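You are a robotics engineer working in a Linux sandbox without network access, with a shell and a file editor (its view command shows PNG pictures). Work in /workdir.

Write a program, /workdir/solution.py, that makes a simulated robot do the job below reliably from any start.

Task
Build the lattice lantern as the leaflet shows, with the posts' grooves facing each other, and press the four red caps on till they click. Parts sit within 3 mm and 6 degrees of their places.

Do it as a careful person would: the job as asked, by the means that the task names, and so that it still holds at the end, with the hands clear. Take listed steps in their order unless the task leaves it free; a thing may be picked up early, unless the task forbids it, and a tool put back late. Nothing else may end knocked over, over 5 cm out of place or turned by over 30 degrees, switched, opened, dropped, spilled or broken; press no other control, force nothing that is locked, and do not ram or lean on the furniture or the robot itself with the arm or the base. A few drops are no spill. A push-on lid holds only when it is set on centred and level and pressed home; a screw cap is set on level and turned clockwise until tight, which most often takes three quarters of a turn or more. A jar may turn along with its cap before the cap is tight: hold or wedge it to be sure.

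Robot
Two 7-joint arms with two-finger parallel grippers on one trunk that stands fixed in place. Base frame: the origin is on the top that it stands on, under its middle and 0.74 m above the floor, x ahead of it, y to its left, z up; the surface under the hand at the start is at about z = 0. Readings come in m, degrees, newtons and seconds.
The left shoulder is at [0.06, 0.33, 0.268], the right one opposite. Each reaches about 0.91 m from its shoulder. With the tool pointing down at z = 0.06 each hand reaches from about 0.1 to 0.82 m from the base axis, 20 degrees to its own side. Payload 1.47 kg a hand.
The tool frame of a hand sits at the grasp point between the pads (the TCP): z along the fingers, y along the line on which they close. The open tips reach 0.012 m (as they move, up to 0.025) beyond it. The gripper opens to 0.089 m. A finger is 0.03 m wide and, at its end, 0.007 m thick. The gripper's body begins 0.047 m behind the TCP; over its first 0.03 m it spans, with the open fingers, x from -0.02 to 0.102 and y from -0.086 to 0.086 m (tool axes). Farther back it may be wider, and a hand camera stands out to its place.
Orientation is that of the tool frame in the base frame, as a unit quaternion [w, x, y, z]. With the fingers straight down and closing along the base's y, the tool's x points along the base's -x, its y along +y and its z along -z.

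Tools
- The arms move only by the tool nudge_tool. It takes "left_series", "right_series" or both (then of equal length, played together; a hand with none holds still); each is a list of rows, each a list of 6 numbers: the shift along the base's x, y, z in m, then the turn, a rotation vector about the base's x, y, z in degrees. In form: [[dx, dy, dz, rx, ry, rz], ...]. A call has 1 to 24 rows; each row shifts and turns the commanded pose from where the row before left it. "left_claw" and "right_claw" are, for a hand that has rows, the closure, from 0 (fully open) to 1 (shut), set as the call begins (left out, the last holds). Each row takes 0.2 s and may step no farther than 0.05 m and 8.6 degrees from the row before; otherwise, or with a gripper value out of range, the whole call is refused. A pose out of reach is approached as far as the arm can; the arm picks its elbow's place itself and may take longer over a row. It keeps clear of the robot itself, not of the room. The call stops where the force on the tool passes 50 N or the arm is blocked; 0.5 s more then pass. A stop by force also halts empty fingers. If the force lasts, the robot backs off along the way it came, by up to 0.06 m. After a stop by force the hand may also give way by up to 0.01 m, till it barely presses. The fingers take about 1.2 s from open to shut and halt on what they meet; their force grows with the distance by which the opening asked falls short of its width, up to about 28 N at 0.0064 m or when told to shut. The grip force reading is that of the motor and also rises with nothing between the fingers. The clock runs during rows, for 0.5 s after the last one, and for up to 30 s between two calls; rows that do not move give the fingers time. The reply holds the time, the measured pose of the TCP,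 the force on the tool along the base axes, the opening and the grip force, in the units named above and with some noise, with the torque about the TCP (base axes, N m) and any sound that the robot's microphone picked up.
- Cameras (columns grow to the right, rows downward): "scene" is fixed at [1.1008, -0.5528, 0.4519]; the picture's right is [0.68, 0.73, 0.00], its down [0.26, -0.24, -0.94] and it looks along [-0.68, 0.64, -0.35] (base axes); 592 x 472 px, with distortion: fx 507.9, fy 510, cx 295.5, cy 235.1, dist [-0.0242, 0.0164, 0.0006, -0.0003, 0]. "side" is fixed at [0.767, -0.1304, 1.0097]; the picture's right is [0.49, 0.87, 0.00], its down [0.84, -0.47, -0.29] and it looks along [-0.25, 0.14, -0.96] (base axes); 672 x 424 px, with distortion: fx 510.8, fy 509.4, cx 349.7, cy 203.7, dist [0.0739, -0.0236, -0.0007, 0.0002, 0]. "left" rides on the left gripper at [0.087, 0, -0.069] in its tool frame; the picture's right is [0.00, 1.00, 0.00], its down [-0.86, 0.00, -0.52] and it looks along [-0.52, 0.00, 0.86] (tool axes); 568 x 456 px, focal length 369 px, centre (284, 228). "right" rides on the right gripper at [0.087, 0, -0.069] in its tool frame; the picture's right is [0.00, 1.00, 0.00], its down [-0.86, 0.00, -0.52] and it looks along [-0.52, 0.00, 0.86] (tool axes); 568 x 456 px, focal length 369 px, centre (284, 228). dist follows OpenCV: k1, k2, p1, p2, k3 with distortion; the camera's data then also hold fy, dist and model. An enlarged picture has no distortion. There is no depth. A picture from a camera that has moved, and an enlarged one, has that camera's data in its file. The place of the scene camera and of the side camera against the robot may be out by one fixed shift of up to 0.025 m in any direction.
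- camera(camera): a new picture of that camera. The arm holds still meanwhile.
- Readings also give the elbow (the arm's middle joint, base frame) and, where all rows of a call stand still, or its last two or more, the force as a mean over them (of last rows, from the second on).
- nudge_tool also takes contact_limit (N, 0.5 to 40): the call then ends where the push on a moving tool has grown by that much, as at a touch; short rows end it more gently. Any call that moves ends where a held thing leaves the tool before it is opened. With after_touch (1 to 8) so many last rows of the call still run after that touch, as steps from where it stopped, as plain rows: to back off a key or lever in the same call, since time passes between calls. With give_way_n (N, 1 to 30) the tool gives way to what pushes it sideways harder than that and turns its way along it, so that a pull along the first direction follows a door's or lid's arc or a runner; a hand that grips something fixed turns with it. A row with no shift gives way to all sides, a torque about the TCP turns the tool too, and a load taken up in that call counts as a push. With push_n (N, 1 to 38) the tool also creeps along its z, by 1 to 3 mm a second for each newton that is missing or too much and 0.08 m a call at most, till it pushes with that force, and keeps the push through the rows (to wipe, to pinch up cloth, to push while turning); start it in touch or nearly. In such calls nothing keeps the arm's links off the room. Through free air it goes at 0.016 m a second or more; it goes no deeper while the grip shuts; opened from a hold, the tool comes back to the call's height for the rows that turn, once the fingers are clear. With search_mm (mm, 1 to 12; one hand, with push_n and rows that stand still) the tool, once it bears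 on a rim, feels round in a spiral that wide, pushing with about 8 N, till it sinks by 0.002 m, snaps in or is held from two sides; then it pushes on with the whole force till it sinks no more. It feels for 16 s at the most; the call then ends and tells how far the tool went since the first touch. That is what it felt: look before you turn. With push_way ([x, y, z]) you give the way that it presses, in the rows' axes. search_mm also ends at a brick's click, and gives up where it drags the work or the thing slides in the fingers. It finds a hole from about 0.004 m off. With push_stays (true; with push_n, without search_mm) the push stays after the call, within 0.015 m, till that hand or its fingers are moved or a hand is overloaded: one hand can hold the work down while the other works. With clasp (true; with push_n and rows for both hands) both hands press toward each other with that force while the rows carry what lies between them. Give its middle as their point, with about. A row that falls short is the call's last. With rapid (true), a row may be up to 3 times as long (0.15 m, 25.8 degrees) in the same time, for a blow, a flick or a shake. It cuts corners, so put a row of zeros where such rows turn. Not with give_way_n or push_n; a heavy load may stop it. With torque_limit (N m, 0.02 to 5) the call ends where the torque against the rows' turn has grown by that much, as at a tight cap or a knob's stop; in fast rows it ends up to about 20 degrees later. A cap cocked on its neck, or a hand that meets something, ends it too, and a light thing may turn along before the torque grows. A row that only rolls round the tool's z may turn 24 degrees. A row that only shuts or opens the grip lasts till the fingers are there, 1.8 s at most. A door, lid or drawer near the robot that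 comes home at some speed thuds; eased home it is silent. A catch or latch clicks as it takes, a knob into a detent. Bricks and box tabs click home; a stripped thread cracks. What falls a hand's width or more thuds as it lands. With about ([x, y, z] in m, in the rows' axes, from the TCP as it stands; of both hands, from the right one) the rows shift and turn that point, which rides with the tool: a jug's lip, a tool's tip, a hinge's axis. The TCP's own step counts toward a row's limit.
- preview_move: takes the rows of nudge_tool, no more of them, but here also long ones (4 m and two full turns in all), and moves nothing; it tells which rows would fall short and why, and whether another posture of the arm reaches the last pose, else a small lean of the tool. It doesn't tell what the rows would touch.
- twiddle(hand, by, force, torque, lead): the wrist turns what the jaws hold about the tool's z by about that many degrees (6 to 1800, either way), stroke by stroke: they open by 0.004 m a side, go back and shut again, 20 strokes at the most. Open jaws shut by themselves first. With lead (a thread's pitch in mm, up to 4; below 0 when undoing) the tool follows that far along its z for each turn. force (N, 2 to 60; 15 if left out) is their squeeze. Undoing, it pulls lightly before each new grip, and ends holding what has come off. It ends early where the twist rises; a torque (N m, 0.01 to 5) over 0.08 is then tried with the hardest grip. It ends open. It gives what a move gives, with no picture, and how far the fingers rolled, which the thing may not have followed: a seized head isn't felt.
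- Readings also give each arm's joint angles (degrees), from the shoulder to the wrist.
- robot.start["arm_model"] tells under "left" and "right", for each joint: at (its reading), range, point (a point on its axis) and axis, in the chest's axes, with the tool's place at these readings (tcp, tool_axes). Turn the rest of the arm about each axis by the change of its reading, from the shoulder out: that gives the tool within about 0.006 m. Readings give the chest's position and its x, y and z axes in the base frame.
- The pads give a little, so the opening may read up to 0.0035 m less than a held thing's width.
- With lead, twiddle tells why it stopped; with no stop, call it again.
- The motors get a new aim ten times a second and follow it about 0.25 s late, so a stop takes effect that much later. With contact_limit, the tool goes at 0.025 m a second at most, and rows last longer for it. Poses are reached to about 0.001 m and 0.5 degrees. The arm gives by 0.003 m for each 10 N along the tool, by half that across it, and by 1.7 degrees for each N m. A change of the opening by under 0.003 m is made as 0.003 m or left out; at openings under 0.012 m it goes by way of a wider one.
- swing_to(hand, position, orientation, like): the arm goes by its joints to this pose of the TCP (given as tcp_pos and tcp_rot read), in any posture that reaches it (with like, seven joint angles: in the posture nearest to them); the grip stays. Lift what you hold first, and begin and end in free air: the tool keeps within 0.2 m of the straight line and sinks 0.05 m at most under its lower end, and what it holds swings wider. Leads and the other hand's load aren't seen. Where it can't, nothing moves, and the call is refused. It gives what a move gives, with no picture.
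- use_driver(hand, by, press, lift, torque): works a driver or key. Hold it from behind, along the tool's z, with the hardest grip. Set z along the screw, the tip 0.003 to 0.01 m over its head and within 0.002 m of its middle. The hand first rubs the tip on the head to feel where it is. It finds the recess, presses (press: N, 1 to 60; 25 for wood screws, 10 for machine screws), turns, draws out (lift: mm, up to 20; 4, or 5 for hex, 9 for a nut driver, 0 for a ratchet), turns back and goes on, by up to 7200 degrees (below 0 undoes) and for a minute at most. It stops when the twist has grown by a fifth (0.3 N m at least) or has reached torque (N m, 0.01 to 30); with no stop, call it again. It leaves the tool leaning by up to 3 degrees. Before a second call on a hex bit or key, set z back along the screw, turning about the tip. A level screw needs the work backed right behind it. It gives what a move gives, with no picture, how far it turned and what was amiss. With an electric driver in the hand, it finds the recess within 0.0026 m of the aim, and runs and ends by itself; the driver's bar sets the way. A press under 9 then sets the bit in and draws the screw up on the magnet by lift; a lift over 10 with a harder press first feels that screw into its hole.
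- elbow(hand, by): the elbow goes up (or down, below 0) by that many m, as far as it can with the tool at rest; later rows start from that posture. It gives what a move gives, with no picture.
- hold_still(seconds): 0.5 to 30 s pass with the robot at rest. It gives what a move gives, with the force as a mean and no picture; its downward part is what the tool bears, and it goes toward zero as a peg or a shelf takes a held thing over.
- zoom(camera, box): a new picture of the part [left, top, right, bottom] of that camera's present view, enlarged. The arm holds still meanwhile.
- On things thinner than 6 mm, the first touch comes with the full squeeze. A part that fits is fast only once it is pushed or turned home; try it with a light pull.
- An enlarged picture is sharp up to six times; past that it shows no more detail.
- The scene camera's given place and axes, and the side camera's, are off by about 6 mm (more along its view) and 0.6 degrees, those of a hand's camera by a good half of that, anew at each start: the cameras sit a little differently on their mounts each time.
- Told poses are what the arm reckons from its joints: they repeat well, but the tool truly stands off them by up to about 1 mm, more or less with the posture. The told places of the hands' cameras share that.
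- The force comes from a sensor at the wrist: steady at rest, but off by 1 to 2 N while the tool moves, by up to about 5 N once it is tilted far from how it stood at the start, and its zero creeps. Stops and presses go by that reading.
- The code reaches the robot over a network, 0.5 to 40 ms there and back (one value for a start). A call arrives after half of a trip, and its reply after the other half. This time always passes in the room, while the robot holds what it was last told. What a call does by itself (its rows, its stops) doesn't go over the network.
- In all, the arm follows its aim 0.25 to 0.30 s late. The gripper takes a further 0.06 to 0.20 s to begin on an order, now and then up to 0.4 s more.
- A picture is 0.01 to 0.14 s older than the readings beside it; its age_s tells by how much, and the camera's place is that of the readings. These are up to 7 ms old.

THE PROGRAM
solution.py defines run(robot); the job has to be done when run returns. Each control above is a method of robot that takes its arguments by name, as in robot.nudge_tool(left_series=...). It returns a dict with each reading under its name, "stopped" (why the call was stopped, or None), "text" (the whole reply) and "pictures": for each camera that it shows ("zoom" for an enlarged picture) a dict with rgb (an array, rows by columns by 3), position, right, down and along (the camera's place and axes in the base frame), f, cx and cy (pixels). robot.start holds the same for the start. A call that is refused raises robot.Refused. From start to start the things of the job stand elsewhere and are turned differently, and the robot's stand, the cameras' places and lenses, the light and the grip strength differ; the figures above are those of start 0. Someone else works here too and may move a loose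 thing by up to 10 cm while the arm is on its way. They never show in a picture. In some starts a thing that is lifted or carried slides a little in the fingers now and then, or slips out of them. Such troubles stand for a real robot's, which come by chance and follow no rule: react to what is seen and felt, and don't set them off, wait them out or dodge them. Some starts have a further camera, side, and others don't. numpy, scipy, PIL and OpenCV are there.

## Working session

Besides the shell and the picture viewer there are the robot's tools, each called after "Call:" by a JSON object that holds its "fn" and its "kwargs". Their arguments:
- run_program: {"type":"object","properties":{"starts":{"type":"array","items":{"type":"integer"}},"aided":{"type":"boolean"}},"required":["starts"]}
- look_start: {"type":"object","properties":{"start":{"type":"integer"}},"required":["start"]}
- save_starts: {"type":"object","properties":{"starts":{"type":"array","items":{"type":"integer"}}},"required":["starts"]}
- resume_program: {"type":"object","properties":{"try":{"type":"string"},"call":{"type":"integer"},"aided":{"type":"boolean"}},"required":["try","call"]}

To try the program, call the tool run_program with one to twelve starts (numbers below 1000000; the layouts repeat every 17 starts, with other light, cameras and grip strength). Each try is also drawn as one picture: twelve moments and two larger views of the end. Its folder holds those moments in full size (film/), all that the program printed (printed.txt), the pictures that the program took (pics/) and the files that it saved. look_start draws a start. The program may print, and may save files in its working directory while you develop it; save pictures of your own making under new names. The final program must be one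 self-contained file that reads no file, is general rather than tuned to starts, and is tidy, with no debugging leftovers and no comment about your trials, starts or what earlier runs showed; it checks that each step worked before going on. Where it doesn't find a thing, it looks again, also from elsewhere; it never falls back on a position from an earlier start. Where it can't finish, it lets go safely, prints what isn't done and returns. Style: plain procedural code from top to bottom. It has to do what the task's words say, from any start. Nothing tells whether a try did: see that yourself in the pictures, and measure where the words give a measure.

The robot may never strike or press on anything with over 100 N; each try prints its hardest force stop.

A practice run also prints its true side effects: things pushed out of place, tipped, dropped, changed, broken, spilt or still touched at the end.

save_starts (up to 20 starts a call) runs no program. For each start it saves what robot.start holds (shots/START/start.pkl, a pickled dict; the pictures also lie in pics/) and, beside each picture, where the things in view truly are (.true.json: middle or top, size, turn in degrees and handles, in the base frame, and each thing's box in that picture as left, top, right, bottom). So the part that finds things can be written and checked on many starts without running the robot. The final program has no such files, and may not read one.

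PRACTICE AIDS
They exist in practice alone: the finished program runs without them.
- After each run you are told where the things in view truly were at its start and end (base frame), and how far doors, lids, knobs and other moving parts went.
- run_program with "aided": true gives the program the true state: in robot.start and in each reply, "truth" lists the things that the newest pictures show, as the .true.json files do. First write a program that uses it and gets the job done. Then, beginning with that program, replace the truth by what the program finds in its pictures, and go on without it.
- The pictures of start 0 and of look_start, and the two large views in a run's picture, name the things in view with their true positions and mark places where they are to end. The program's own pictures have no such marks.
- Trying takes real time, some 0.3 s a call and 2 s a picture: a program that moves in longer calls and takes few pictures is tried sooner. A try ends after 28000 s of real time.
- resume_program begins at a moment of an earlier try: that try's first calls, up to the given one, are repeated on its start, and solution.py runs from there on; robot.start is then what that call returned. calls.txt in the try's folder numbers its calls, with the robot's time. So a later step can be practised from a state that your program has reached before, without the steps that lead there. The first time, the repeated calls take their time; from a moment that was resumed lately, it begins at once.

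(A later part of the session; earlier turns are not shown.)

```bash
cd /workdir && cat src/40_room.py src/50_move.py
```

```text
# ---------------------------------------------------------------- keeping clear of things

def tool(hand):
    w, x, y, z = NOW[hand + "_tcp_rot"]
    pose = shift(*NOW[hand + "_tcp_pos"])
    pose[:3, :3] = Rotation.from_quat([x, y, z, w]).as_matrix()
    return pose


def joints_now(hand):
    return NOW[hand + "_joint angles"] * ARMS[hand]["sign"]


def other(hand):
    return HANDS[hand == "left"]


def standing(*but):
    """Kind and pose of each known thing that is not in a hand, but for the parts named."""
    left_out = [*but, *(ARMS[hand]["held"] for hand in HANDS)]
    return [(part["kind"], part["pose"]) for part in PARTS if all(part is not p for p in left_out)]


def arm_balls(hand, joints):
    """For each row of joint angles, the middles of balls that cover the arm from the shoulder to the wrist."""
    links = chain(ARMS[hand], joints)[:, BALLS[:, 0].astype(int)]
    return np.einsum("nkab,kb->nka", links[..., :3, :3], ARMS[hand]["balls"]) + links[..., :3, 3]


def map_room(hand, *but, parked=False):
    """Gathers points on all that this hand and its arm must keep clear of, with the other arm as it is or parked."""
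    idle = other(hand)
    joints = ARMS[idle]["rest"] if parked else joints_now(idle)
    column = [np.r_[place, z] for place in ((0.02, 0), ARMS[idle]["point"][0, :2]) for z in np.arange(0, 0.3, 0.05)]
    mast = [[0.02, 0, z] for z in np.arange(0.3, 0.9, 0.05)]
    ball = unit([way for way in np.array(list(np.ndindex(3, 3, 3))) - 1 if way.any()])
    balls = np.r_[arm_balls(idle, joints)[0][:, None] + BALLS[:, 1, None, None] * ball, np.r_[column, mast][:, None] + 0.05 * ball]
    gripper = carry(chain(ARMS[idle], joints)[0, 7], box_corners(hand_boxes(FULL_OPENING)))
    ROOM["cloud"] = np.concatenate([carry(pose, SHAPES[kind]["skin"]) for kind, pose in standing(*but)]
                                   + [balls.reshape(-1, 3), gripper.reshape(-1, 3)])
    ROOM["tree"] = KDTree(ROOM["cloud"])


def arm_room(hand, joints):
    """For each row of joint angles, how far the arm stays from things, the table, the walls and its own hand."""
    balls, tcp = arm_balls(hand, joints), chain(ARMS[hand], joints)[:, 7, :3, 3]
    x, y, z = np.moveaxis(carry(inv(ROOM["mat"]), balls), 2, 0)
    rooms = [ROOM["tree"].query(balls, distance_upper_bound=0.09)[0], z - MAT_TOP - 0.01, WALLS[0] + x, WALLS[1] - y,
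             np.hypot(np.maximum(SILL[0] + x, 0), np.maximum(z - SILL[1], 0))]
    x, y, _ = carry(inv(ROOM["mat"]), tcp).T
    rooms = [(np.min(rooms, axis=0) - BALLS[:, 1]).min(axis=1), SILL[0] + x - 0.08, WALLS[1] - y - 0.08,
             norm(tcp[:, :2] - ARMS[hand]["point"][0, :2], axis=1) - 0.17]
    if not any(part["kind"] == "leaflet" for part in PARTS):
        rooms.append(0.078 - balls[:, 0, 0])
    return np.min(rooms, axis=0)


def distance_to(boxes, points):
    """How far these boxes stay from these points, up to 0.03."""
    points = points[((points > boxes[:, 0].min(axis=0) - 0.03) & (points < boxes[:, 1].max(axis=0) + 0.03)).all(axis=1)]
    beyond = np.maximum(np.maximum(boxes[:, 0, None] - points, points - boxes[:, 1, None]), 0)
    return np.sqrt(np.einsum("ijk,ijk->ij", beyond, beyond).min(initial=0.03 ** 2))


def box_room(pose, boxes):
    """How far these boxes stay from things."""
    return distance_to(boxes, (ROOM["cloud"] - pose[:3, 3]) @ pose[:3, :3])


def floor_room(pose, boxes):
    """How far these boxes stay above the table, the mat and whatever may lie on them unseen."""
    corners = carry(pose, box_corners(boxes))
    return (corners[..., 2] - np.maximum(ground(corners, 0.002), ROOM["unknown up to"])).min()


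def part_boxes(kind):
    return np.array([[body.min(axis=(0, 1)), body.max(axis=(0, 1))] for body in SHAPES[kind]["bodies"]])


def hand_room(hand, pose):
    """How far the hand as it is now, and what it holds, would stay from things at this pose."""
    arm, things = ARMS[hand], [(pose, hand_boxes(NOW[hand + "_width"]))]
    if arm["held"]:
        things += [(shift(z=-sag) @ pose @ arm["hold"], part_boxes(arm["held"]["kind"])) for sag in (0, SAG)]
    rooms = [min(box_room(*thing), floor_room(*thing)) for thing in things]
    return min(*rooms[:2], max(rooms[-1], 0) + 0.008)


def postures(hand, *poses):
    """Finds postures with the arm clear for each of the first poses, and from there for the further ones beside it.

    Returns how awkward each of them is (inf: none was found), and the joint angles for each list of poses.
    """
    arm, poses = ARMS[hand], np.reshape(poses, (len(poses), -1, 4, 4))
    best, cost = np.zeros(poses.shape[:2] + (7,)), np.full(poses.shape[1], np.inf)
    near = (norm(poses[..., :3, 3] - 0.25 * poses[..., :3, 2] - arm["point"][0], axis=2) < 0.76).all(axis=0)
    for roll, wrist_side in ((0, 1), (30, 1), (0, -1), (-30, 1), (60, 1), (30, -1), (-30, -1)):
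        found, awkward = best.copy(), np.where(near & (cost > 0.5), abs(roll) / 200 + 0.3 * (wrist_side < 0), np.inf)
        for number, goals in enumerate(poses):
            live = np.flatnonzero(awkward < cost)
            if len(live):
                start = found[0, live] if number else first_guess(hand, goals[live], roll * arm["side"], wrist_side)
                joints, spare = solve_arm(hand, goals[live], start)
                room = np.where((spare > 0) & (np.abs(joints - start).max(axis=1) < 55), arm_room(hand, joints), 0)
                tight = np.maximum(1 - spare / 20, 0) + np.maximum(1 - room / 0.03, 0) + (joints[:, 4] / 240) ** 2
                found[number, live] = joints
                awkward[live] += np.where(room > 0.01, 0.7 * tight, np.inf)
        better = awkward < cost
        best[:, better], cost[better] = found[:, better], awkward[better]
    return cost, best


def way_clear(hand, start, end):
    """Whether the arm can swing by its joints from one posture to another."""
    count = int(np.abs(end - start).max() / 3) + 3
    joints = np.linspace(start, end, count)
    poses = chain(ARMS[hand], joints)[:, 7]
    arm = arm_room(hand, joints)
    if arm.min() < min(0.008, arm[0] - 0.003, arm[-1] - 0.003):
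        return False
    need = min(0.02, 0.8 * hand_room(hand, poses[0]), 0.8 * hand_room(hand, poses[-1]))
    return need > 0.003 and all(hand_room(hand, poses[i]) > need
                                for i in sorted(range(1, count - 1), key=lambda i: abs(i - count / 2)))


def lifted(hand, joints):
    """The same posture with the hand higher: raised straight, or swung up by the shoulder and the elbow."""
    raised, spare = solve_arm(hand, [shift(z=z) @ chain(ARMS[hand], joints)[0, 7] for z in (0.06, 0.12)], joints)
    shoulder = np.minimum([12, 28, 45], max(joints[1] + 40, 0))
    return [*raised[spare > 0], *(joints - [0, up, 0, all_up - up, 0, 0, 0] for all_up, up in zip((12, 28, 45), shoulder))]


def route(hand, start, end):
    """The postures to swing through to the end one, or None. Ways grow from both ends until two of them meet."""
    arm, rng = ARMS[hand], np.random.default_rng(0)
    if way_clear(hand, start, end):
        return [end]
    ways, plain = ([[start]], [[end]]), [lifted(hand, joints) + [arm["rest"]] for joints in (start, end)]
    for side in (0, 1) * 100:
        way = ways[side][0 if plain[side] else rng.integers(len(ways[side]))]
        stop = plain[side].pop(0) if plain[side] else way[-1] + rng.normal(size=7) * [15, 12, 0, 12, 10, 15, 15]
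        pose = chain(arm, stop)[0, 7]
        if (solve_arm(hand, pose, stop)[1][0] > -5 and hand_room(hand, pose) > 0.012 and arm_room(hand, stop)[0] > 0.01
                and way_clear(hand, way[-1], stop)):
            ways[side].append(way + [stop])
            for meeting in ways[1 - side][:8]:
                if way_clear(hand, stop, meeting[-1]):
                    first, second = (way + [stop], meeting)[::1 - 2 * side]
                    return first[1:] + second[::-1]
    return None


# ---------------------------------------------------------------- moving

class Setback(Exception):
    """A step did not work; the part is tried again."""


class Lost(Setback):
    """A thing is not where it should be; the work area is surveyed again."""


@contextmanager
def shunning(hand, pose):
    """After a setback on the way to this tool pose, later plans prefer other poses."""
    try:
        yield
    except Setback:
        ARMS[hand]["shunned"].append(pose)
        raise


def call(name, **arguments):
    try:
        reply = getattr(NOW["robot"], name)(**arguments)
    except NOW["robot"].Refused as refusal:
        raise Setback(f"a move was refused: {refusal}") from None
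    NOW.update(reply, clicks=NOW["clicks"] + any(word in str(reply.get("heard")) for word in ("click", "snap")))
    return reply


def nudge(hand, rows, **options):
    """Plays rows of shifts and turns. Returns whether they were stopped."""
    for first in range(0, len(rows), 24):
        if call("nudge_tool", **{hand + "_series": np.array(rows[first:first + 24], float).tolist()}, **options)["stopped"]:
            return True
    return False


def step_to(hand, pose):
    """The shift and the turn (degrees) from the tool's measured pose to this one, in the base's axes."""
    now = tool(hand)
    return np.r_[pose[:3, 3] - now[:3, 3], Rotation.from_matrix(pose[:3, :3] @ now[:3, :3].T).as_rotvec(degrees=True)]


def slide(hand, pose, speed=0.1, **options):
    """Moves straight to a pose. Returns whether something stopped it."""
    step = step_to(hand, pose)
    count = int(max(norm(step[:3]) / (0.2 * speed), norm(step[3:]) / 5)) + 1
    return nudge(hand, [step / count] * count, **options)


def glide(hand, pose, speed=0.1):
    """Moves straight to a pose through free air. With a part in the hand, it minds the slightest touch."""
    if slide(hand, pose, speed, **(dict(contact_limit=6) if ARMS[hand]["held"] else {})):
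        raise Setback("the arm was stopped on its way")


def swing(hand, joints, pose, halvings=3):
    """Swings by the joints to this posture and tool pose; in two halves where the way is long, bowed or refused."""
    stops = np.linspace(joints_now(hand), joints, 11)
    poses = chain(ARMS[hand], stops)[:, 7]
    path, reply = poses[:, :3, 3], None
    if not halvings or (np.abs(joints - stops[0]).max() < 130 and path[:, 2].min() > path[[0, -1], 2].min() - 0.03
                        and norm(path - np.linspace(path[0], path[-1], 11), axis=1).max() < 0.15):
        x, y, z, w = Rotation.from_matrix(pose[:3, :3]).as_quat().tolist()
        try:
            reply = call("swing_to", hand=hand, position=pose[:3, 3].tolist(), orientation=[w, x, y, z],
                         like=(joints * ARMS[hand]["sign"]).tolist())
        except Setback:
            if not halvings:
                raise
    if reply is None:
        swing(hand, stops[5], poses[5], halvings - 1)
        swing(hand, joints, pose, halvings - 1)
    elif reply["stopped"]:
        raise Setback("the arm was stopped on its way")


def can_slide(hand, pose, room=0.006):
    """Whether the tool can stand at this nearby pose, with the arm bent much as it is now."""
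    joints, spare = solve_arm(hand, pose, joints_now(hand))
    return (spare[0] > -4 and np.abs(joints - joints_now(hand)).max() < 60 and arm_room(hand, joints)[0] > 0.005
            and hand_room(hand, pose) > room)


def back_off(hand):
    """Moves a hand that stands very close to something to where it has more room."""
    now = tool(hand)
    room = hand_room(hand, now)
    if room < 0.005:
        for reach, way in product((0.02, 0.04, 0.07, 0.11), [(0, 0, 1), -now[:3, 2], *STAR]):
            poses = [shift(*np.multiply(way, part)) @ now for part in np.linspace(0, reach, 7)[1:]]
            if can_slide(hand, poses[-1], 0.008) and all(hand_room(hand, pose) >= 0.9 * room for pose in poses):
                return glide(hand, poses[-1], 0.04)


def travel(hand, pose, joints=None):
    """Brings the tool to a pose through free air: straight if it is near, else by a swing."""
    distance, angle = gap(tool(hand), pose)
    if distance < 0.13 and angle < 12 and (joints is None or np.abs(joints - joints_now(hand)).max() < 35):
        ends = min(hand_room(hand, tool(hand)), hand_room(hand, pose), 0.01)
        if all(hand_room(hand, tool(hand) @ twist(untwist(inv(tool(hand)) @ pose) * k / 6)) > 0.7 * ends for k in range(1, 6)):
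            glide(hand, pose)
            if gap(tool(hand), pose)[0] < 0.005:
                return
    if joints is None:
        (cost,), ((joints,),) = postures(hand, pose)
        if cost == np.inf:
            raise Setback("a pose is out of reach")
    back_off(hand)
    stops = route(hand, joints_now(hand), joints)
    if stops is None:
        raise Setback("no clear way was found")
    for stop in stops:
        swing(hand, stop, pose if stop is stops[-1] else chain(ARMS[hand], stop)[0, 7])


def open_to(hand, width):
    if abs(NOW[hand + "_width"] - width) > 0.001:
        nudge(hand, [[0] * 6], **{hand + "_claw": float(np.clip(1 - width / FULL_OPENING, 0, 1))})


def park(hand):
    if np.abs(joints_now(hand) - ARMS[hand]["rest"]).max() > 5:
        map_room(hand)
        travel(hand, chain(ARMS[hand], ARMS[hand]["rest"])[0, 7], ARMS[hand]["rest"])


def take_turn(hand, *but):
    """Gets the other arm out of this one's way."""
    park(other(hand))
    map_room(hand, *but)
```

```bash
cd /workdir && cat src/55_look.py src/60_plan.py
```

```text
# ---------------------------------------------------------------- looking

def to_view(picture):
    pose = shift(*picture["position"])
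    pose[:3, :3] = Rotation.from_matrix(np.transpose([picture["right"], picture["down"], picture["along"]])).as_matrix()
    return dict(pose=pose, f=picture["f"], centre=np.array([picture["cx"], picture["cy"]]) - 0.5,
                image=np.float32(picture["rgb"]), clear=np.ones(picture["rgb"].shape[:2], np.float32), held=[])


def blank_out(view, corners):
    pixels = np.clip(project(view, corners)[0], -3e4, 3e4)
    cv2.fillConvexPoly(view["clear"], cv2.convexHull(pixels.astype(np.int32)), 0)


def mount_view(view, margin=0.002):
    """Places a hand camera's view by the present mount, and masks the fingers out."""
    view["pose"] = view["tool"] @ ARMS[view["camera"]]["mount"]
    view["clear"] = np.pad(np.ones(np.subtract(view["image"].shape[:2], 4), np.float32), 2)
    for corners in box_corners(hand_boxes(view["width"])[:8] + [[-margin], [margin]]):
        blank_out(view, carry(view["tool"], corners))
    return view


def zoom(camera, lens, points):
    """A picture enlarged to these points, by a camera that stands and sees as lens says."""
    size = np.array(lens["image"].shape[1::-1])
    pixels = np.clip(project(lens, points)[0], 0, size)
    half = np.clip((np.ptp(pixels, axis=0) / size).max() / 2 + 0.04, 0.09, 0.5) * size
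    middle = np.clip((pixels.min(axis=0) + pixels.max(axis=0)) / 2, half, size - half)
    box = np.rint([*(middle - half), *(middle + half)]).astype(int).tolist()
    return call("zoom", camera=camera, box=box)["pictures"]["zoom"]


def snap(hand, points=None):
    """A picture from a hand's camera, enlarged to these points if any are given."""
    nudge(hand, [[0] * 6])
    arm = ARMS[hand]
    if points is None:
        picture = call("camera", camera=hand)["pictures"][hand]
    else:
        picture = zoom(hand, dict(arm["lens"], pose=tool(hand) @ arm["mount"]), points)
    view = to_view(picture)
    pose = view["pose"] @ inv(TOLD_MOUNT)
    pose[:3, 3] = tool(hand)[:3, 3]
    view.update(camera=hand, tool=pose, width=NOW[hand + "_width"])
    if arm["held"]:
        view["held"] = [(arm["held"]["kind"], pose @ arm["hold"])]
    view["call"] = NOW["calls"]  #DBG
    return mount_view(view, 0.002 if arm["calibrated"] else 0.006)


def snap_scene(points):
    """A picture from the fixed camera, enlarged to these points, with the grippers masked out."""
    lens = ROOM["scene"]
    view = to_view(zoom("scene", dict(lens, pose=lens["error"] @ lens["pose"]), points))
    view.update(camera="scene", pose=lens["error"] @ view["pose"])
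    for hand in HANDS:
        for corners in carry(tool(hand), box_corners(hand_boxes(NOW[hand + "_width"]))):
            blank_out(view, corners)
    view["call"] = NOW["calls"]  #DBG
    view["hands"] = [(tool(h), NOW[h + "_width"]) for h in HANDS]  #DBG
    return view


def place_scene_camera():
    """Finds how far the fixed camera stands off its told place, from the things that it sees."""
    items = [(kind, pose) for kind, pose in standing() if kind in STEPS or kind == "base"]
    view = snap_scene(carry(ROOM["mat"], square(*(MAT_HALF + 0.1)) @ np.eye(2, 3)))
    for wide, angle in ((14, 0.5), (4, 0.5), (2, 0.2)):
        motion, support, _ = fit([view], items, [], (wide, wide, wide, angle, angle, angle))
        view["pose"], ROOM["scene"]["error"] = inv(motion) @ view["pose"], inv(motion) @ ROOM["scene"]["error"]
    ROOM["scene"]["placed"] = support > 0.5
    dbg("scene camera", mmdeg(ROOM["scene"]["error"]), support)  #DBG


def aimed(hand, point, distance, yaw, pitch):
    """The tool pose from which the camera looks at a point from this distance."""
    pose = pointing(yaw, pitch)
    return shift(*(point - carry(pose @ ARMS[hand]["mount"], [0, 0, distance]))) @ pose


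def go_to(choices, drawbacks):
    """Takes an open hand to the best of these (hand, pose) that can be reached. Returns that hand, or None."""
    costs = np.array(drawbacks, float)
    for number, (hand, pose) in enumerate(choices):
        map_room(hand, parked=True)
        costs[number] += 3 * bool(ARMS[hand]["held"])
        costs[number] += (postures(hand, pose)[0][0] + 2 * norm(pose[:2, 3] - ARMS[hand]["point"][0, :2])
                          if hand_room(hand, pose) > 0.015 else np.inf)
    for number in np.argsort(costs)[:np.isfinite(costs).sum()]:
        hand, pose = choices[number]
        with suppress(Setback):
            take_turn(hand)
            if not ARMS[hand]["held"]:
                open_to(hand, FULL_OPENING)
            travel(hand, pose)
            return hand
    return None


def snap_from(choices, drawbacks):
    """A picture from the best of these (hand, pose), in a list that is empty if none can be reached."""
    hand = go_to(choices, drawbacks)
    return [snap(hand)] if hand else []


def survey(variant=0):
    """Pictures of the whole work area from above. Other variants look from other places."""
    views = []
    yaw = heading(ROOM["mat"]) + 180 + (0, 50, -50)[variant % 3]
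    for across, along, pitch in ((-0.25, 0.13, -5), (0.06, 0.13, 31), (0.05, 0.37, 31), (-0.07, 0.3, 25),
                                 (-0.25, -0.1, -5), (0.06, -0.1, 31), (0.05, -0.35, 31), (-0.07, -0.28, 25)):
        point = carry(ROOM["mat"], [across, along + (0, 0.09, -0.09)[variant % 3], 0])
        views += snap_from([(hand, aimed(hand, point, 0.56 if pitch < 0 else 0.46, yaw, pitch - less))
                            for hand in HANDS for less in (0, 12)], [0, 1, 0, 1])
    return views


def calibrate(hand, part):
    """Finds where the hand's camera truly sits, from pictures of a part taken all round it."""
    arm, kind, pose = ARMS[hand], part["kind"], part["pose"]
    middle = carry(pose, SHAPES[kind]["middle"])
    outward = np.degrees(np.arctan2(*(middle - arm["point"][0])[1::-1]))
    views, pivot = [], shift(*middle)
    for yaw, pitch in ((180, 19), (180, -12), (235, 12), (305, 12), (125, 12), (55, 12)):
        views += snap_from([(hand, aimed(hand, middle, distance, outward + yaw, pitch + tilt))
                            for distance, tilt in ((0.29, 0), (0.35, 0), (0.32, -12), (0.32, 12))], [0, 0.3, 0.6, 0.6])

    def misfit(x):
        mount, moved = arm["mount"] @ twist(x[:6]), pose @ twist(x[6:])
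        return np.concatenate([x[:6] / np.repeat([0.006, 0.012], 3)] + [
            weight @ untwist(inv(pivot) @ view["pose"] @ inv(view["tool"] @ mount) @ moved @ inv(found) @ pivot)
            for view, found, weight in sightings])

    for margin, doubt in ((0.006, (6, 6, 6, 1, 1, 1.5)), (0.002, (1.5, 1.5, 1.5, 0.4, 0.4, 0.4))):
        sightings = []
        for view in views:
            motion, support, information = fit([mount_view(view, margin)], [(kind, pose)], standing(part), doubt, pivot)
            scatter = 0.1 * inv(information) + np.diag(np.repeat([0.00015, 0.0005], 3) ** 2)
            if support > 0.5:
                sightings.append((view, motion @ pose, np.linalg.cholesky(inv(scatter)).T))
        if len(sightings) < 4:
            return
        result = least_squares(misfit, np.zeros(12), x_scale=1e-3, loss="soft_l1")
        arm["mount"], pose = arm["mount"] @ twist(result.x[:6]), pose @ twist(result.x[6:])
    arm["calibrated"] = np.std(result.fun) < 2.5
    dbg("calibrated", hand, len(sightings), len(views), np.std(result.fun), mmdeg(inv(TOLD_MOUNT) @ arm["mount"]), "part", mmdeg(pose))  #DBG


def take_stock(views, kinds, wanted=None):
    """Replaces what is known of the loose parts of these kinds by what the views show.

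    Parts of the wanted kind may lie anyhow. Others that they may hide are still kept clear of where they were.
    """
    kept = [part for part in PARTS if part["kind"] not in kinds or "seat" in part
            or any(part is arm["held"] for arm in ARMS.values())]
    before = standing(*kept)
    PARTS[:] = kept
    for kind in kinds:
        missing = COUNTS[kind] - sum(part["kind"] == kind for part in PARTS)
        if not missing:
            continue
        area = (ROOM["mat"] @ shift(-0.25), (0.1, 0.15)) if kind == "leaflet" else (ROOM["mat"], MAT_HALF + 0.12)
        doubted = [pose for name, pose in ROOM["doubted"] if name == kind]
        guesses, boxes = [(pose, 0) for name, pose in before if name == kind], []
        if kind == wanted:
            guesses += [(goals[0], 0) for goals in free_seats(kind).values()]
            boxes = [(ROOM["mat"] @ shift(z=0.05), (*area[1], 0.05)), (loose("base")[0]["pose"] @ shift(z=0.14), (0.1, 0.1, 0.06))]
        poses = find(views, kind, missing + len(doubted), standing(), *area, guesses, boxes)
        poses = ([pose for pose in poses if all(apart(kind, pose, p)[0] > 0.012 for p in doubted)] or poses)[:missing]
        if wanted not in (None, kind):
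            unseen = [old for old, _ in guesses if all(apart(kind, old, pose)[0] > 0.02 for pose in poses)]
            poses = (poses + unseen)[:missing]
        PARTS.extend(dict(kind=kind, pose=pose) for pose in poses)
        for pose in poses if kind + " rack" in SHAPES and ARMS["left"]["calibrated"] and len(built()) < 2 else []:
            rack = shift(*pose[:2, 3], MAT_TOP) @ turn("z", heading(ROOM["mat"]))
            if pose[2, 2] > 0.9 and all(gap(rack, known["pose"])[0] > 0.01 for known in loose(kind + " rack")):
                PARTS.append(dict(kind=kind + " rack", pose=rack))
        dbg("stock", kind, len(poses), "of", missing, *[mmdeg(p) for p in poses])  #DBG


def first_survey():
    """Finds the mat and the large things on it, looking again from elsewhere if need be. Returns the views."""
    views = []
    for variant in range(3):
        views += survey(variant)
        mat = find_mat(views, ROOM["mat"], 0.3, np.arange(-90, 90, 3)) if variant else ROOM["mat"]
        mat = None if mat is None else find_mat(views, mat, 0.06, np.arange(-5, 5.1, 0.5))
        if mat is not None:
            ROOM["mat"] = mat
            for camera, lens in (("scene", ROOM["scene"]), *((hand, ARMS[hand]["lens"]) for hand in HANDS)):
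                TONES[camera] = mat_tone([view["image"] for view in views if view["camera"] == camera] + [lens["image"]])
            take_stock(views, ("base", "frame", "post", "panel", "leaflet"))
            if loose("base") and (loose("leaflet") or variant == 2):
                return views
    raise Lost("the lantern's base is not seen")


def get_ready(robot):
    """Lifts the hands, calibrates their cameras and finds the parts."""
    NOW.update(robot.start, robot=robot, clicks=0)
    make_shapes()
    make_grips()
    for hand in HANDS:
        ARMS[hand] = dict(read_arm(robot.start, hand), lens=to_view(robot.start["pictures"][hand]), mount=TOLD_MOUNT,
                          calibrated=False, held=None, shunned=[])
    ahead = shift(0.45)
    mat = find_mat([to_view(picture) for picture in robot.start["pictures"].values()], ahead, 0.4, np.arange(-90, 90, 3))
    ROOM.update({"mat": ahead if mat is None else mat, "unknown up to": 0.27, "doubted": [], "fumbled": [],
                 "scene": dict(to_view(robot.start["pictures"]["scene"]), error=np.eye(4), placed=False)})
    for hand in HANDS:
        slide(hand, shift(z=max(0.38 - tool(hand)[2, 3], 0)) @ tool(hand))
    for hand in HANDS:
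        park(hand)
    views = first_survey()
    ROOM["unknown up to"] = 0.07
    for hand in HANDS[::-1]:
        for board in sorted(loose("base") + loose("frame"), key=lambda part: norm(part["pose"][:3, 3] - ARMS[hand]["point"][0])):
            if not ARMS[hand]["calibrated"]:
                calibrate(hand, board)
    views = [mount_view(view) for view in views]
    NOW["dbg survey"] = [_slim(v) for v in views]  #DBG
    ROOM["mat"] = find_mat(views, ROOM["mat"], 0.03, np.arange(-1, 1.1, 0.25))
    take_stock(views, tuple(COUNTS))
    ROOM["unknown up to"] = 0
    place_scene_camera()


# ---------------------------------------------------------------- planning how a part gets to its seat

def built():
    """The base and the parts that are built onto it."""
    return [part for part in PARTS if part["kind"] == "base" or "seat" in part]


def loose(kind):
    return [part for part in PARTS if part["kind"] == kind and "seat" not in part]


def free_seats(kind):
    """For each empty seat of this kind, by its number, the poses in which a part fills it."""
    base, step = loose("base")[0]["pose"], STEPS[kind]
    taken = [part["seat"] for part in PARTS if part["kind"] == kind and "seat" in part]
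    return {seat: np.array([base @ turn("z", 90 * seat) @ shift(*step["at"]) @ turn("z", yaw)
                            for yaw in range(0, 360, step["same"])])
            for seat in range(COUNTS[kind]) if seat not in taken}


def squared(kind, pose):
    """The pose of a round part, rolled about its axis to a set turn; that of any other part as it is."""
    if kind not in ROUND:
        return pose
    x = carry(inv(pose), pose[:3, 3] + (ROOM["mat"][:3, 0] if abs(pose[2, 2]) > 0.98 else [0, 0, 1]))
    return pose @ turn("z", np.degrees(np.arctan2(x[1], x[0])))


def plain_grips(kind):
    """A part's grips: its pose in the hand, the tool's pose as it closes on it, the width, the openings and a cost.

    A cup that is upside down is best taken at a slant, so that it can be laid on its side.
    """
    facings = dict(r=[turn("z", yaw) for yaw in range(0, 360, 30)], x=[turn("z", 90), turn("z", -90)],
                   y=[np.eye(4), turn("z", 180)], z=[turn("x", 90), turn("x", -90)])
    grips = []
    for (axis, width, centre, depths, asides, extra), quarter in product(GRIPS[kind], range(4 if kind == "frame" else 1)):
        middle, palm = turn("z", 90 * quarter) @ shift(*np.divide(centre, 1000)), hand_boxes(width / 1000)[10:]
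        for facing, pitch, depth, aside in product(facings[axis], range(0, 360, 15), depths, asides):
            at, back = middle @ facing @ turn("y", pitch), shift(aside / 1000, 0, depth / 1000 - finger_tip(width / 1000))
            hold = inv(at @ back)
            cost = extra + 0.6 * depths.index(depth) + 25 * max(hold[2, 2] - 0.7, 0) * (kind == "cup")
            if distance_to(palm, carry(hold, SHAPES[kind]["skin"])) > 0.003:
                grips += [dict(hold=hold, grab=at @ turn("x", lean) @ back, width=width / 1000, plays=(0.024, 0.014, 0.007),
                               scoop=np.zeros(3), jam=0, slope=0.65, cost=cost + abs(lean) / 15)
                          for lean in ((0, 15, -15) if kind == "rail" else (0,))]
    return grips


def hooking_grips():
    """Grips for a fallen panel: one finger goes at a slant under an edge, and the panel turns in as the fingers shut.

    Where the gap is low, the finger comes down beside the edge and then scoops under it.
    """
    middle, grips = shift(*SHAPES["panel"]["middle"]), []
    slants = ((0, 0), (15, 0), (30, 0), (45, 0), (30, 0.007), (45, 0.007))
    for facing, aside, pitch, depth in product((0, 180), (0, 0.03, -0.03), (0, 30, -30), (0.014, 0.008, 0.005)):
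< truncated lines 286-312 >
...@ shift(z=-BACK), *(move @ poses for move in moves))
    for shunned in ARMS[hand]["shunned"]:
        cost += 1.5 * (np.abs(poses - shunned).max(axis=(1, 2)) < 0.1) + (norm((poses - shunned)[:, :3, 3], axis=1) < 0.02)
    stretch = norm(poses[:, :2, 3] - ARMS[hand]["point"][0, :2], axis=1)
    return cost + 2.5 * (1 + poses[:, 2, 2]) + 6 * np.maximum(stretch - 0.55, 0), joints


def in_sight(hand, pose, point):
    """Whether nothing stands between the camera, at this tool pose, and a point."""
    line = np.linspace(point, (pose @ ARMS[hand]["mount"])[:3, 3], 24)[3:]
    return ROOM["tree"].query(line)[0].min() > 0.008


def pickings(hand, kind, pose):
    """The ways in which this hand can take a part that lies at this pose."""
    ways = []
    fallen = kind == "panel" and pose[2, 2] < 0.97
    for grip in SHAPES[kind]["grips"] + (SHAPES[kind]["hooks"] if fallen else []):
        if pose[2, :3] @ grip["grab"][:3, 2] > -grip["slope"]:
            continue
        grab = pose @ grip["grab"]
        back = grab @ shift(z=-BACK)
        if floor_room(grab, hand_boxes(grip["width"])) < 0.001 or box_room(back, hand_boxes(FULL_OPENING)) < 0.006:
            continue
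        if any(box_room(shift(z=z) @ grab, hand_boxes(grip["width"])) < 0.003 for z in (0.025, 0.05, 0.075)):
            continue
        for play in grip["plays"]:
            opening = grip["width"] + play
            room = box_room(grab, swept_hand(opening)) if floor_room(grab, hand_boxes(opening)) > 0.001 else 0
            if room > min(play / 5, 0.004):
                cost = grip["cost"] + max(1 - room / 0.008, 0) + 0.004 / play + 3 * abs(grab[2, 1])
                cost += 2 * (not in_sight(hand, back, carry(grab, [0, 0, 0.01])))
                ways.append(dict(grip, hand=hand, opening=opening, cost=cost))
                break
    if not ways:
        return []
    costs, (_, drawn, _) = access(hand, np.array([pose @ way["grab"] for way in ways]), shift(z=0.06))
    return [dict(way, cost=way["cost"] + cost, joints=joints) for way, cost, joints in zip(ways, costs, drawn) if cost < np.inf]


def placing(hand, hold, width, goals, depth, drop):
    """The best way to set a held part into one of these poses, or None: the goal, and how far above it to let go."""
    goals = goals[(goals @ inv(hold))[:, 2, 2] < 0.1]
    if not len(goals):
        return None
    poses = goals @ inv(hold)
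    costs, (_, _, above) = access(hand, poses, shift(z=depth + HOVER))
    best, hand_out = dict(cost=np.inf), swept_hand(width + RELEASE)
    for number in np.argsort(costs):
        for rise in np.arange(0, drop + 0.001, 0.002):
            cost, pose = costs[number] + rise * 100, shift(z=rise) @ poses[number]
            if cost >= best["cost"]:
                break
            room = box_room(pose, hand_out) if floor_room(pose, hand_out) > 0.0005 else 0
            if room > 0.001 and all(box_room(shift(z=z) @ pose, hand_boxes(width)) > 0.001 for z in (0.015, 0.03, 0.05)):
                cost += max(1 - room / 0.006, 0) + 1.5 * (pose[2, 0] < -0.8)
                best = min(best, dict(cost=cost, goal=goals[number], rise=rise, joints=above[number]), key=cost_of)
    return best if best["cost"] < np.inf else None


def seating(hand, kind, hold, width):
    """For each free seat that this hand can fill with a part so held, the best way.

    A post that cannot go in with its grooves facing the others is stood there anyhow, to be taken again from above.
    """
    ways, step = {}, STEPS[kind]
    for seat, goals in free_seats(kind).items():
        way = placing(hand, hold, width, goals, step["depth"], step["drop"])
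        if not way and kind == "post":
            way = placing(hand, hold, width, goals @ [turn("z", yaw) for yaw in (90, 180, 270)], step["depth"], 0)
            way = way and dict(way, cost=way["cost"] + DETOUR / 2)
        if way:
            ways[seat] = way
    return ways


def transfers(kind, part, pose, known):
    """The best way to take the part from this pose for each free seat, and for laying it down (seat None)."""
    seats = free_seats(kind)
    best = {seat: dict(cost=100 * DETOUR) for seat in [*seats, None]}
    for hand in HANDS:
        map_room(hand, part, parked=True)
        for way in sorted(pickings(hand, kind, pose), key=cost_of)[:40]:
            if way["cost"] > max(best[seat]["cost"] for seat in seats):
                break
            key = (hand, way["hold"].tobytes())
            if key not in known:
                known[key] = seating(hand, kind, way["hold"], way["width"])
            for seat, then in [*known[key].items(), (None, dict(cost=DETOUR))]:
                best[seat] = min(best[seat], dict(way, part=part, seat=seat, cost=way["cost"] + then["cost"]), key=cost_of)
    return best


def fumbles(part):
    """How often a part has been taken in vain from where it lies."""
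    return sum(kind == part["kind"] and apart(kind, pose, part["pose"])[0] < 0.004 for kind, pose in ROOM["fumbled"])


def at_side(pose):
    """Whether a seat lies at the lantern's left or right, where a hand can also come in level."""
    return abs((inv(ROOM["mat"]) @ (pose - loose("base")[0]["pose"]))[1, 3]) > 0.027


def making_way():
    """The transfer of a rail from a seat at a side to one that a rail lying on its face cannot be brought to, or None."""
    seats = free_seats("rail")
    if any(at_side(goals[0]) for goals in seats.values()) or any(abs(part["pose"][2, 2]) > 0.3 for part in loose("rail")):
        return None
    movable = [part for part in built() if part["kind"] == "rail" and at_side(part["pose"])]
    ways = [way for part in movable for seat, way in transfers("rail", part, part["pose"], {}).items() if seat in seats]
    return min((way for way in ways if "part" in way), key=cost_of, default=None)


def choose(kind):
    """The next transfer of a part of this kind (or None), and the parts that cannot be taken where they lie.

    The seats are shared out so that the other parts can follow. Those at the sides, the easiest to reach, come last.
    """
    table, stuck, known, seats = [], [], {}, free_seats(kind)
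    for part in loose(kind):
        part["pose"] = squared(kind, part["pose"])
        ways = transfers(kind, part, part["pose"], known)
        table.append([min(ways[seat], ways[None], key=cost_of) for seat in seats])
        if fumbles(part) > 1 or all("part" not in way for way in table[-1]):
            stuck.append(part)
    aside = [at_side(goals[0]) for goals in seats.values()]
    pairs = zip(*linear_sum_assignment([[way["cost"] for way in row] for row in table]))
    ways = [dict(table[row][column], cost=table[row][column]["cost"] + 10 * aside[column]) for row, column in pairs]
    return min((way for way in ways if "part" in way), key=cost_of, default=None), stuck


def free_places(kind, rests):
    """Poses in which a part rests on the mat, clear of all else: five lists, each with all its turns, the best first."""
    spots = grid(ROOM["mat"], MAT_HALF, 0.02).reshape(-1, 3) + [0, 0, MAT_TOP]
    things, skin = KDTree(ROOM["cloud"][ROOM["cloud"][:, 2] < 0.1, :2]), SHAPES[kind]["skin"]
    reach = np.max([norm(spots - ARMS[hand]["point"][0], axis=1) for hand in HANDS], axis=0)
    places = [[] for _ in range(5)]
    for rest, yaw in product(rests, range(0, 360, 45)):
        pose = turn("z", heading(ROOM["mat"]) + yaw) @ resting(kind, rest)
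        outline = spots[:, None] + carry(pose, skin[::len(skin) // 120 + 1])
        room = things.query(outline[..., :2], distance_upper_bound=0.06)[0].min(axis=1).clip(0, 0.06)
        cost = np.where((room > 0.01) & ground(outline, -0.012).all(axis=1), reach - 3 * room, np.inf)
        for some in places:
            if cost.min() < np.inf:
                spot = spots[cost.argmin()]
                some.append(shift(*spot) @ pose)
                cost[norm(spots - spot, axis=1) < 0.1] = np.inf
    return places


def stopover(hand):
    """The way to lay the held part down: so that it can be taken to a seat, else where it was taken, else as it hangs."""
    arm, known = ARMS[hand], {}
    part, kind = arm["held"], arm["held"]["kind"]
    rolls = np.array([turn("z", roll) for roll in range(0, 360, 30 if kind in ROUND else 90 if kind == "post" else 360)])
    rests = [tilt for tilt, _, _ in SHAPES[kind]["rests"][kind in ("post", "panel"):]] + [turn("x", -90)] * (kind == "rail")

    def setting(pose, extra=0):
        map_room(hand, parked=True)
        way = placing(hand, arm["hold"], arm["width"], pose @ rolls, 0.025, 0.008)
        return [dict(way, cost=way["cost"] + extra)] if way else []

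    ways = setting(part["pose"], DETOUR + 5 * fumbles(part))
    for places in free_places(kind, rests):
        for way in [way for pose in places for way in setting(pose)]:
            onward = transfers(kind, part, squared(kind, way["goal"]), known)
            ways.append(dict(way, cost=way["cost"] + min(map(cost_of, onward.values()))))
        if any(way["cost"] < 6 for way in ways):
            break
    if not ways:
        ways = [way for places in free_places(kind, [pointing(0) @ arm["hold"]]) for pose in places for way in setting(pose)]
    if not ways:
        raise Setback("there is no free spot")
    return min(ways, key=cost_of)


def drag_paths(part):
    """The paths along which a part can be drawn over what it lies on, shortest first: length, corner and end."""
    kind, mat = part["kind"], ROOM["mat"]
    skin, middle = carry(part["pose"], SHAPES[kind]["skin"]), carry(part["pose"], SHAPES[kind]["middle"])
    low = skin[skin[:, 2] < MAT_TOP - 0.005]
    here = carry(inv(mat), middle)[:2]
    bounds = TABLE if len(low) else np.array([0.01 - MAT_HALF, MAT_HALF - 0.01])

    def room(offset):
        place = here + offset @ mat[:3, :2]
        if (place < np.minimum(bounds[0], here) - 1e-6).any() or (place > np.maximum(bounds[1], here) + 1e-6).any():
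            return -1
        rooms = [outside(name, carry(inv(pose), skin + offset)).min() for name, pose in standing(part)
                 if norm(carry(pose, SHAPES[name]["middle"]) - middle - offset) < SHAPES[name]["radius"] + 0.08]
        return min([(np.abs(carry(inv(mat), low + offset)[:, :2]) - MAT_HALF).max(axis=1).min(initial=1), *rooms])

    def walk(start, step, count):
        return list(takewhile(lambda offset: room(offset) > need, (start + step * n for n in range(1, count))))

    start = np.zeros(3)
    need = np.clip(room(start) - 0.001, -0.004, 0.004)
    corners = [start, *walk(start, 0.02 * mat[:3, 1], 20), *walk(start, -0.02 * mat[:3, 1], 20)]
    paths = [(norm(corner) + norm(end - corner), corner, end) for corner in corners
             for end in [corner, *walk(corner, 0.002 * mat[:3, 0], 50)[::-4], *walk(corner, -0.002 * mat[:3, 0], 50)[::-4]]]
    return sorted((path for path in paths if path[0] > 0.005), key=lambda path: path[0])


def drawing_poses(kind, pose):
    """Tool poses with the shut fingers' tips on top of a part, to draw it along. Tips that lean hold it badly."""
    skin, middle = carry(pose, SHAPES[kind]["skin"]), carry(pose, SHAPES[kind]["middle"])
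    top = shift(*middle[:2], skin[np.argsort(norm(skin[:, :2] - middle[:2], axis=1))[:30], 2].max())
    lengthwise = np.degrees(np.arctan2(*pose[1::-1, 2 if kind in ROUND else 0]))
    return [dict(touch=top @ pointing(lengthwise + yaw) @ turn("x", lean) @ shift(0, 0.007 * np.sign(lean), -finger_tip(0)),
                 on_top=True, cost=4 + 2 * (yaw % 180 != 0) + abs(lean) / 5)
            for yaw, lean in product(range(0, 360, 45), (0, 15, -15, 30, -30))]


def pushing_poses(kind, pose, step):
    """Tool poses with the shut fingers low down behind a part, to push it by this step. A round part may roll off."""
    skin, middle = carry(pose, SHAPES[kind]["skin"]), carry(pose, SHAPES[kind]["middle"])
    track, ways = shift(*middle[:2]) @ turn("z", np.degrees(np.arctan2(step[1], step[0]))), []
    rear = carry(inv(track), skin)[:, 0].min()
    leans = [("x", 0), ("x", 15), ("x", -15), ("x", 30), ("x", -30), ("y", 20), ("y", -20)]
    for yaw, (axis, lean), aside in product(range(0, 360, 90), leans, (0, 0.007, -0.007)):
        for behind in np.arange(rear - 0.04, 0, 0.002):
            touch = track @ shift(behind, aside) @ turn(axis, lean) @ pointing(yaw) @ shift(z=-finger_tip(0))
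            touch[2, 3] += 0.0025 - min(floor_room(moved @ touch, hand_boxes(0)) for moved in (shift(), shift(*step)))
            if distance_to(swept_hand(0), carry(inv(touch), skin)) < RUN_UP:
                cost = 2 * (yaw % 180 == 0) + abs(lean) / 10 + 200 * abs(aside) + 6 * (kind in ROUND)
                if behind > rear - 0.04 and distance_to(hand_boxes(0), carry(inv(touch), skin - 0.008 * unit(step))) == 0:
                    ways.append(dict(touch=touch, on_top=False, cost=cost))
                break
    return ways


def touching(part, start, end):
    """The best way for the shut fingers to move a part straight from one offset to another."""
    kind, pose, step = part["kind"], shift(*start) @ part["pose"], end - start
    choices, ways = drawing_poses(kind, pose) + pushing_poses(kind, pose, step), [dict(cost=np.inf)]
    shifts = [shift(*offset) for offset in np.linspace(0, step + RUN_UP * unit(step), 9)]
    for hand in HANDS:
        map_room(hand, part, parked=True)
        clear = [way for way in choices if all(box_room(moved @ way["touch"], swept_hand(0)) > 0.002 for moved in shifts)]
        if clear:
            poses = np.array([way["touch"] for way in clear])
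            costs, (_, drawn, *_) = access(hand, poses, shifts[4], shifts[8], shifts[8] @ shift(z=BACK))
            ways += [dict(way, hand=hand, step=step, joints=joints, cost=way["cost"] + cost)
                     for way, joints, cost in zip(clear, drawn, costs)]
    return min(ways, key=cost_of)


def dragging(part):
    """The first leg of the best way to move a low part to where it can be gripped, or None."""
    kind, best, known, tried, longest = part["kind"], dict(cost=np.inf), {}, {}, 1
    if carry(part["pose"], SHAPES[kind]["corners"])[:, 2].max() > 0.06:
        return None
    for length, corner, end in drag_paths(part):
        if length > longest:
            break
        legs = [(*a, *b) for a, b in ((0 * corner, corner), (corner, end)) if norm(b - a) > 0.003]
        if tried.get(legs[0], dict(cost=0))["cost"] == np.inf:
            continue
        onward = min(transfers(kind, part, squared(kind, shift(*end) @ part["pose"]), known).values(), key=cost_of)
        if "part" in onward and onward["cost"] < best["cost"]:
            tried.update({leg: touching(part, *np.reshape(leg, (2, 3))) for leg in legs if leg not in tried})
            cost = onward["cost"] + sum(tried[leg]["cost"] for leg in legs) / 4 + 4 * length
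            best = min(best, dict(tried[legs[0]], cost=cost), key=cost_of)
            longest = min(longest, length + 0.05 if best["cost"] < np.inf else 1)
    return best if "hand" in best else None
```

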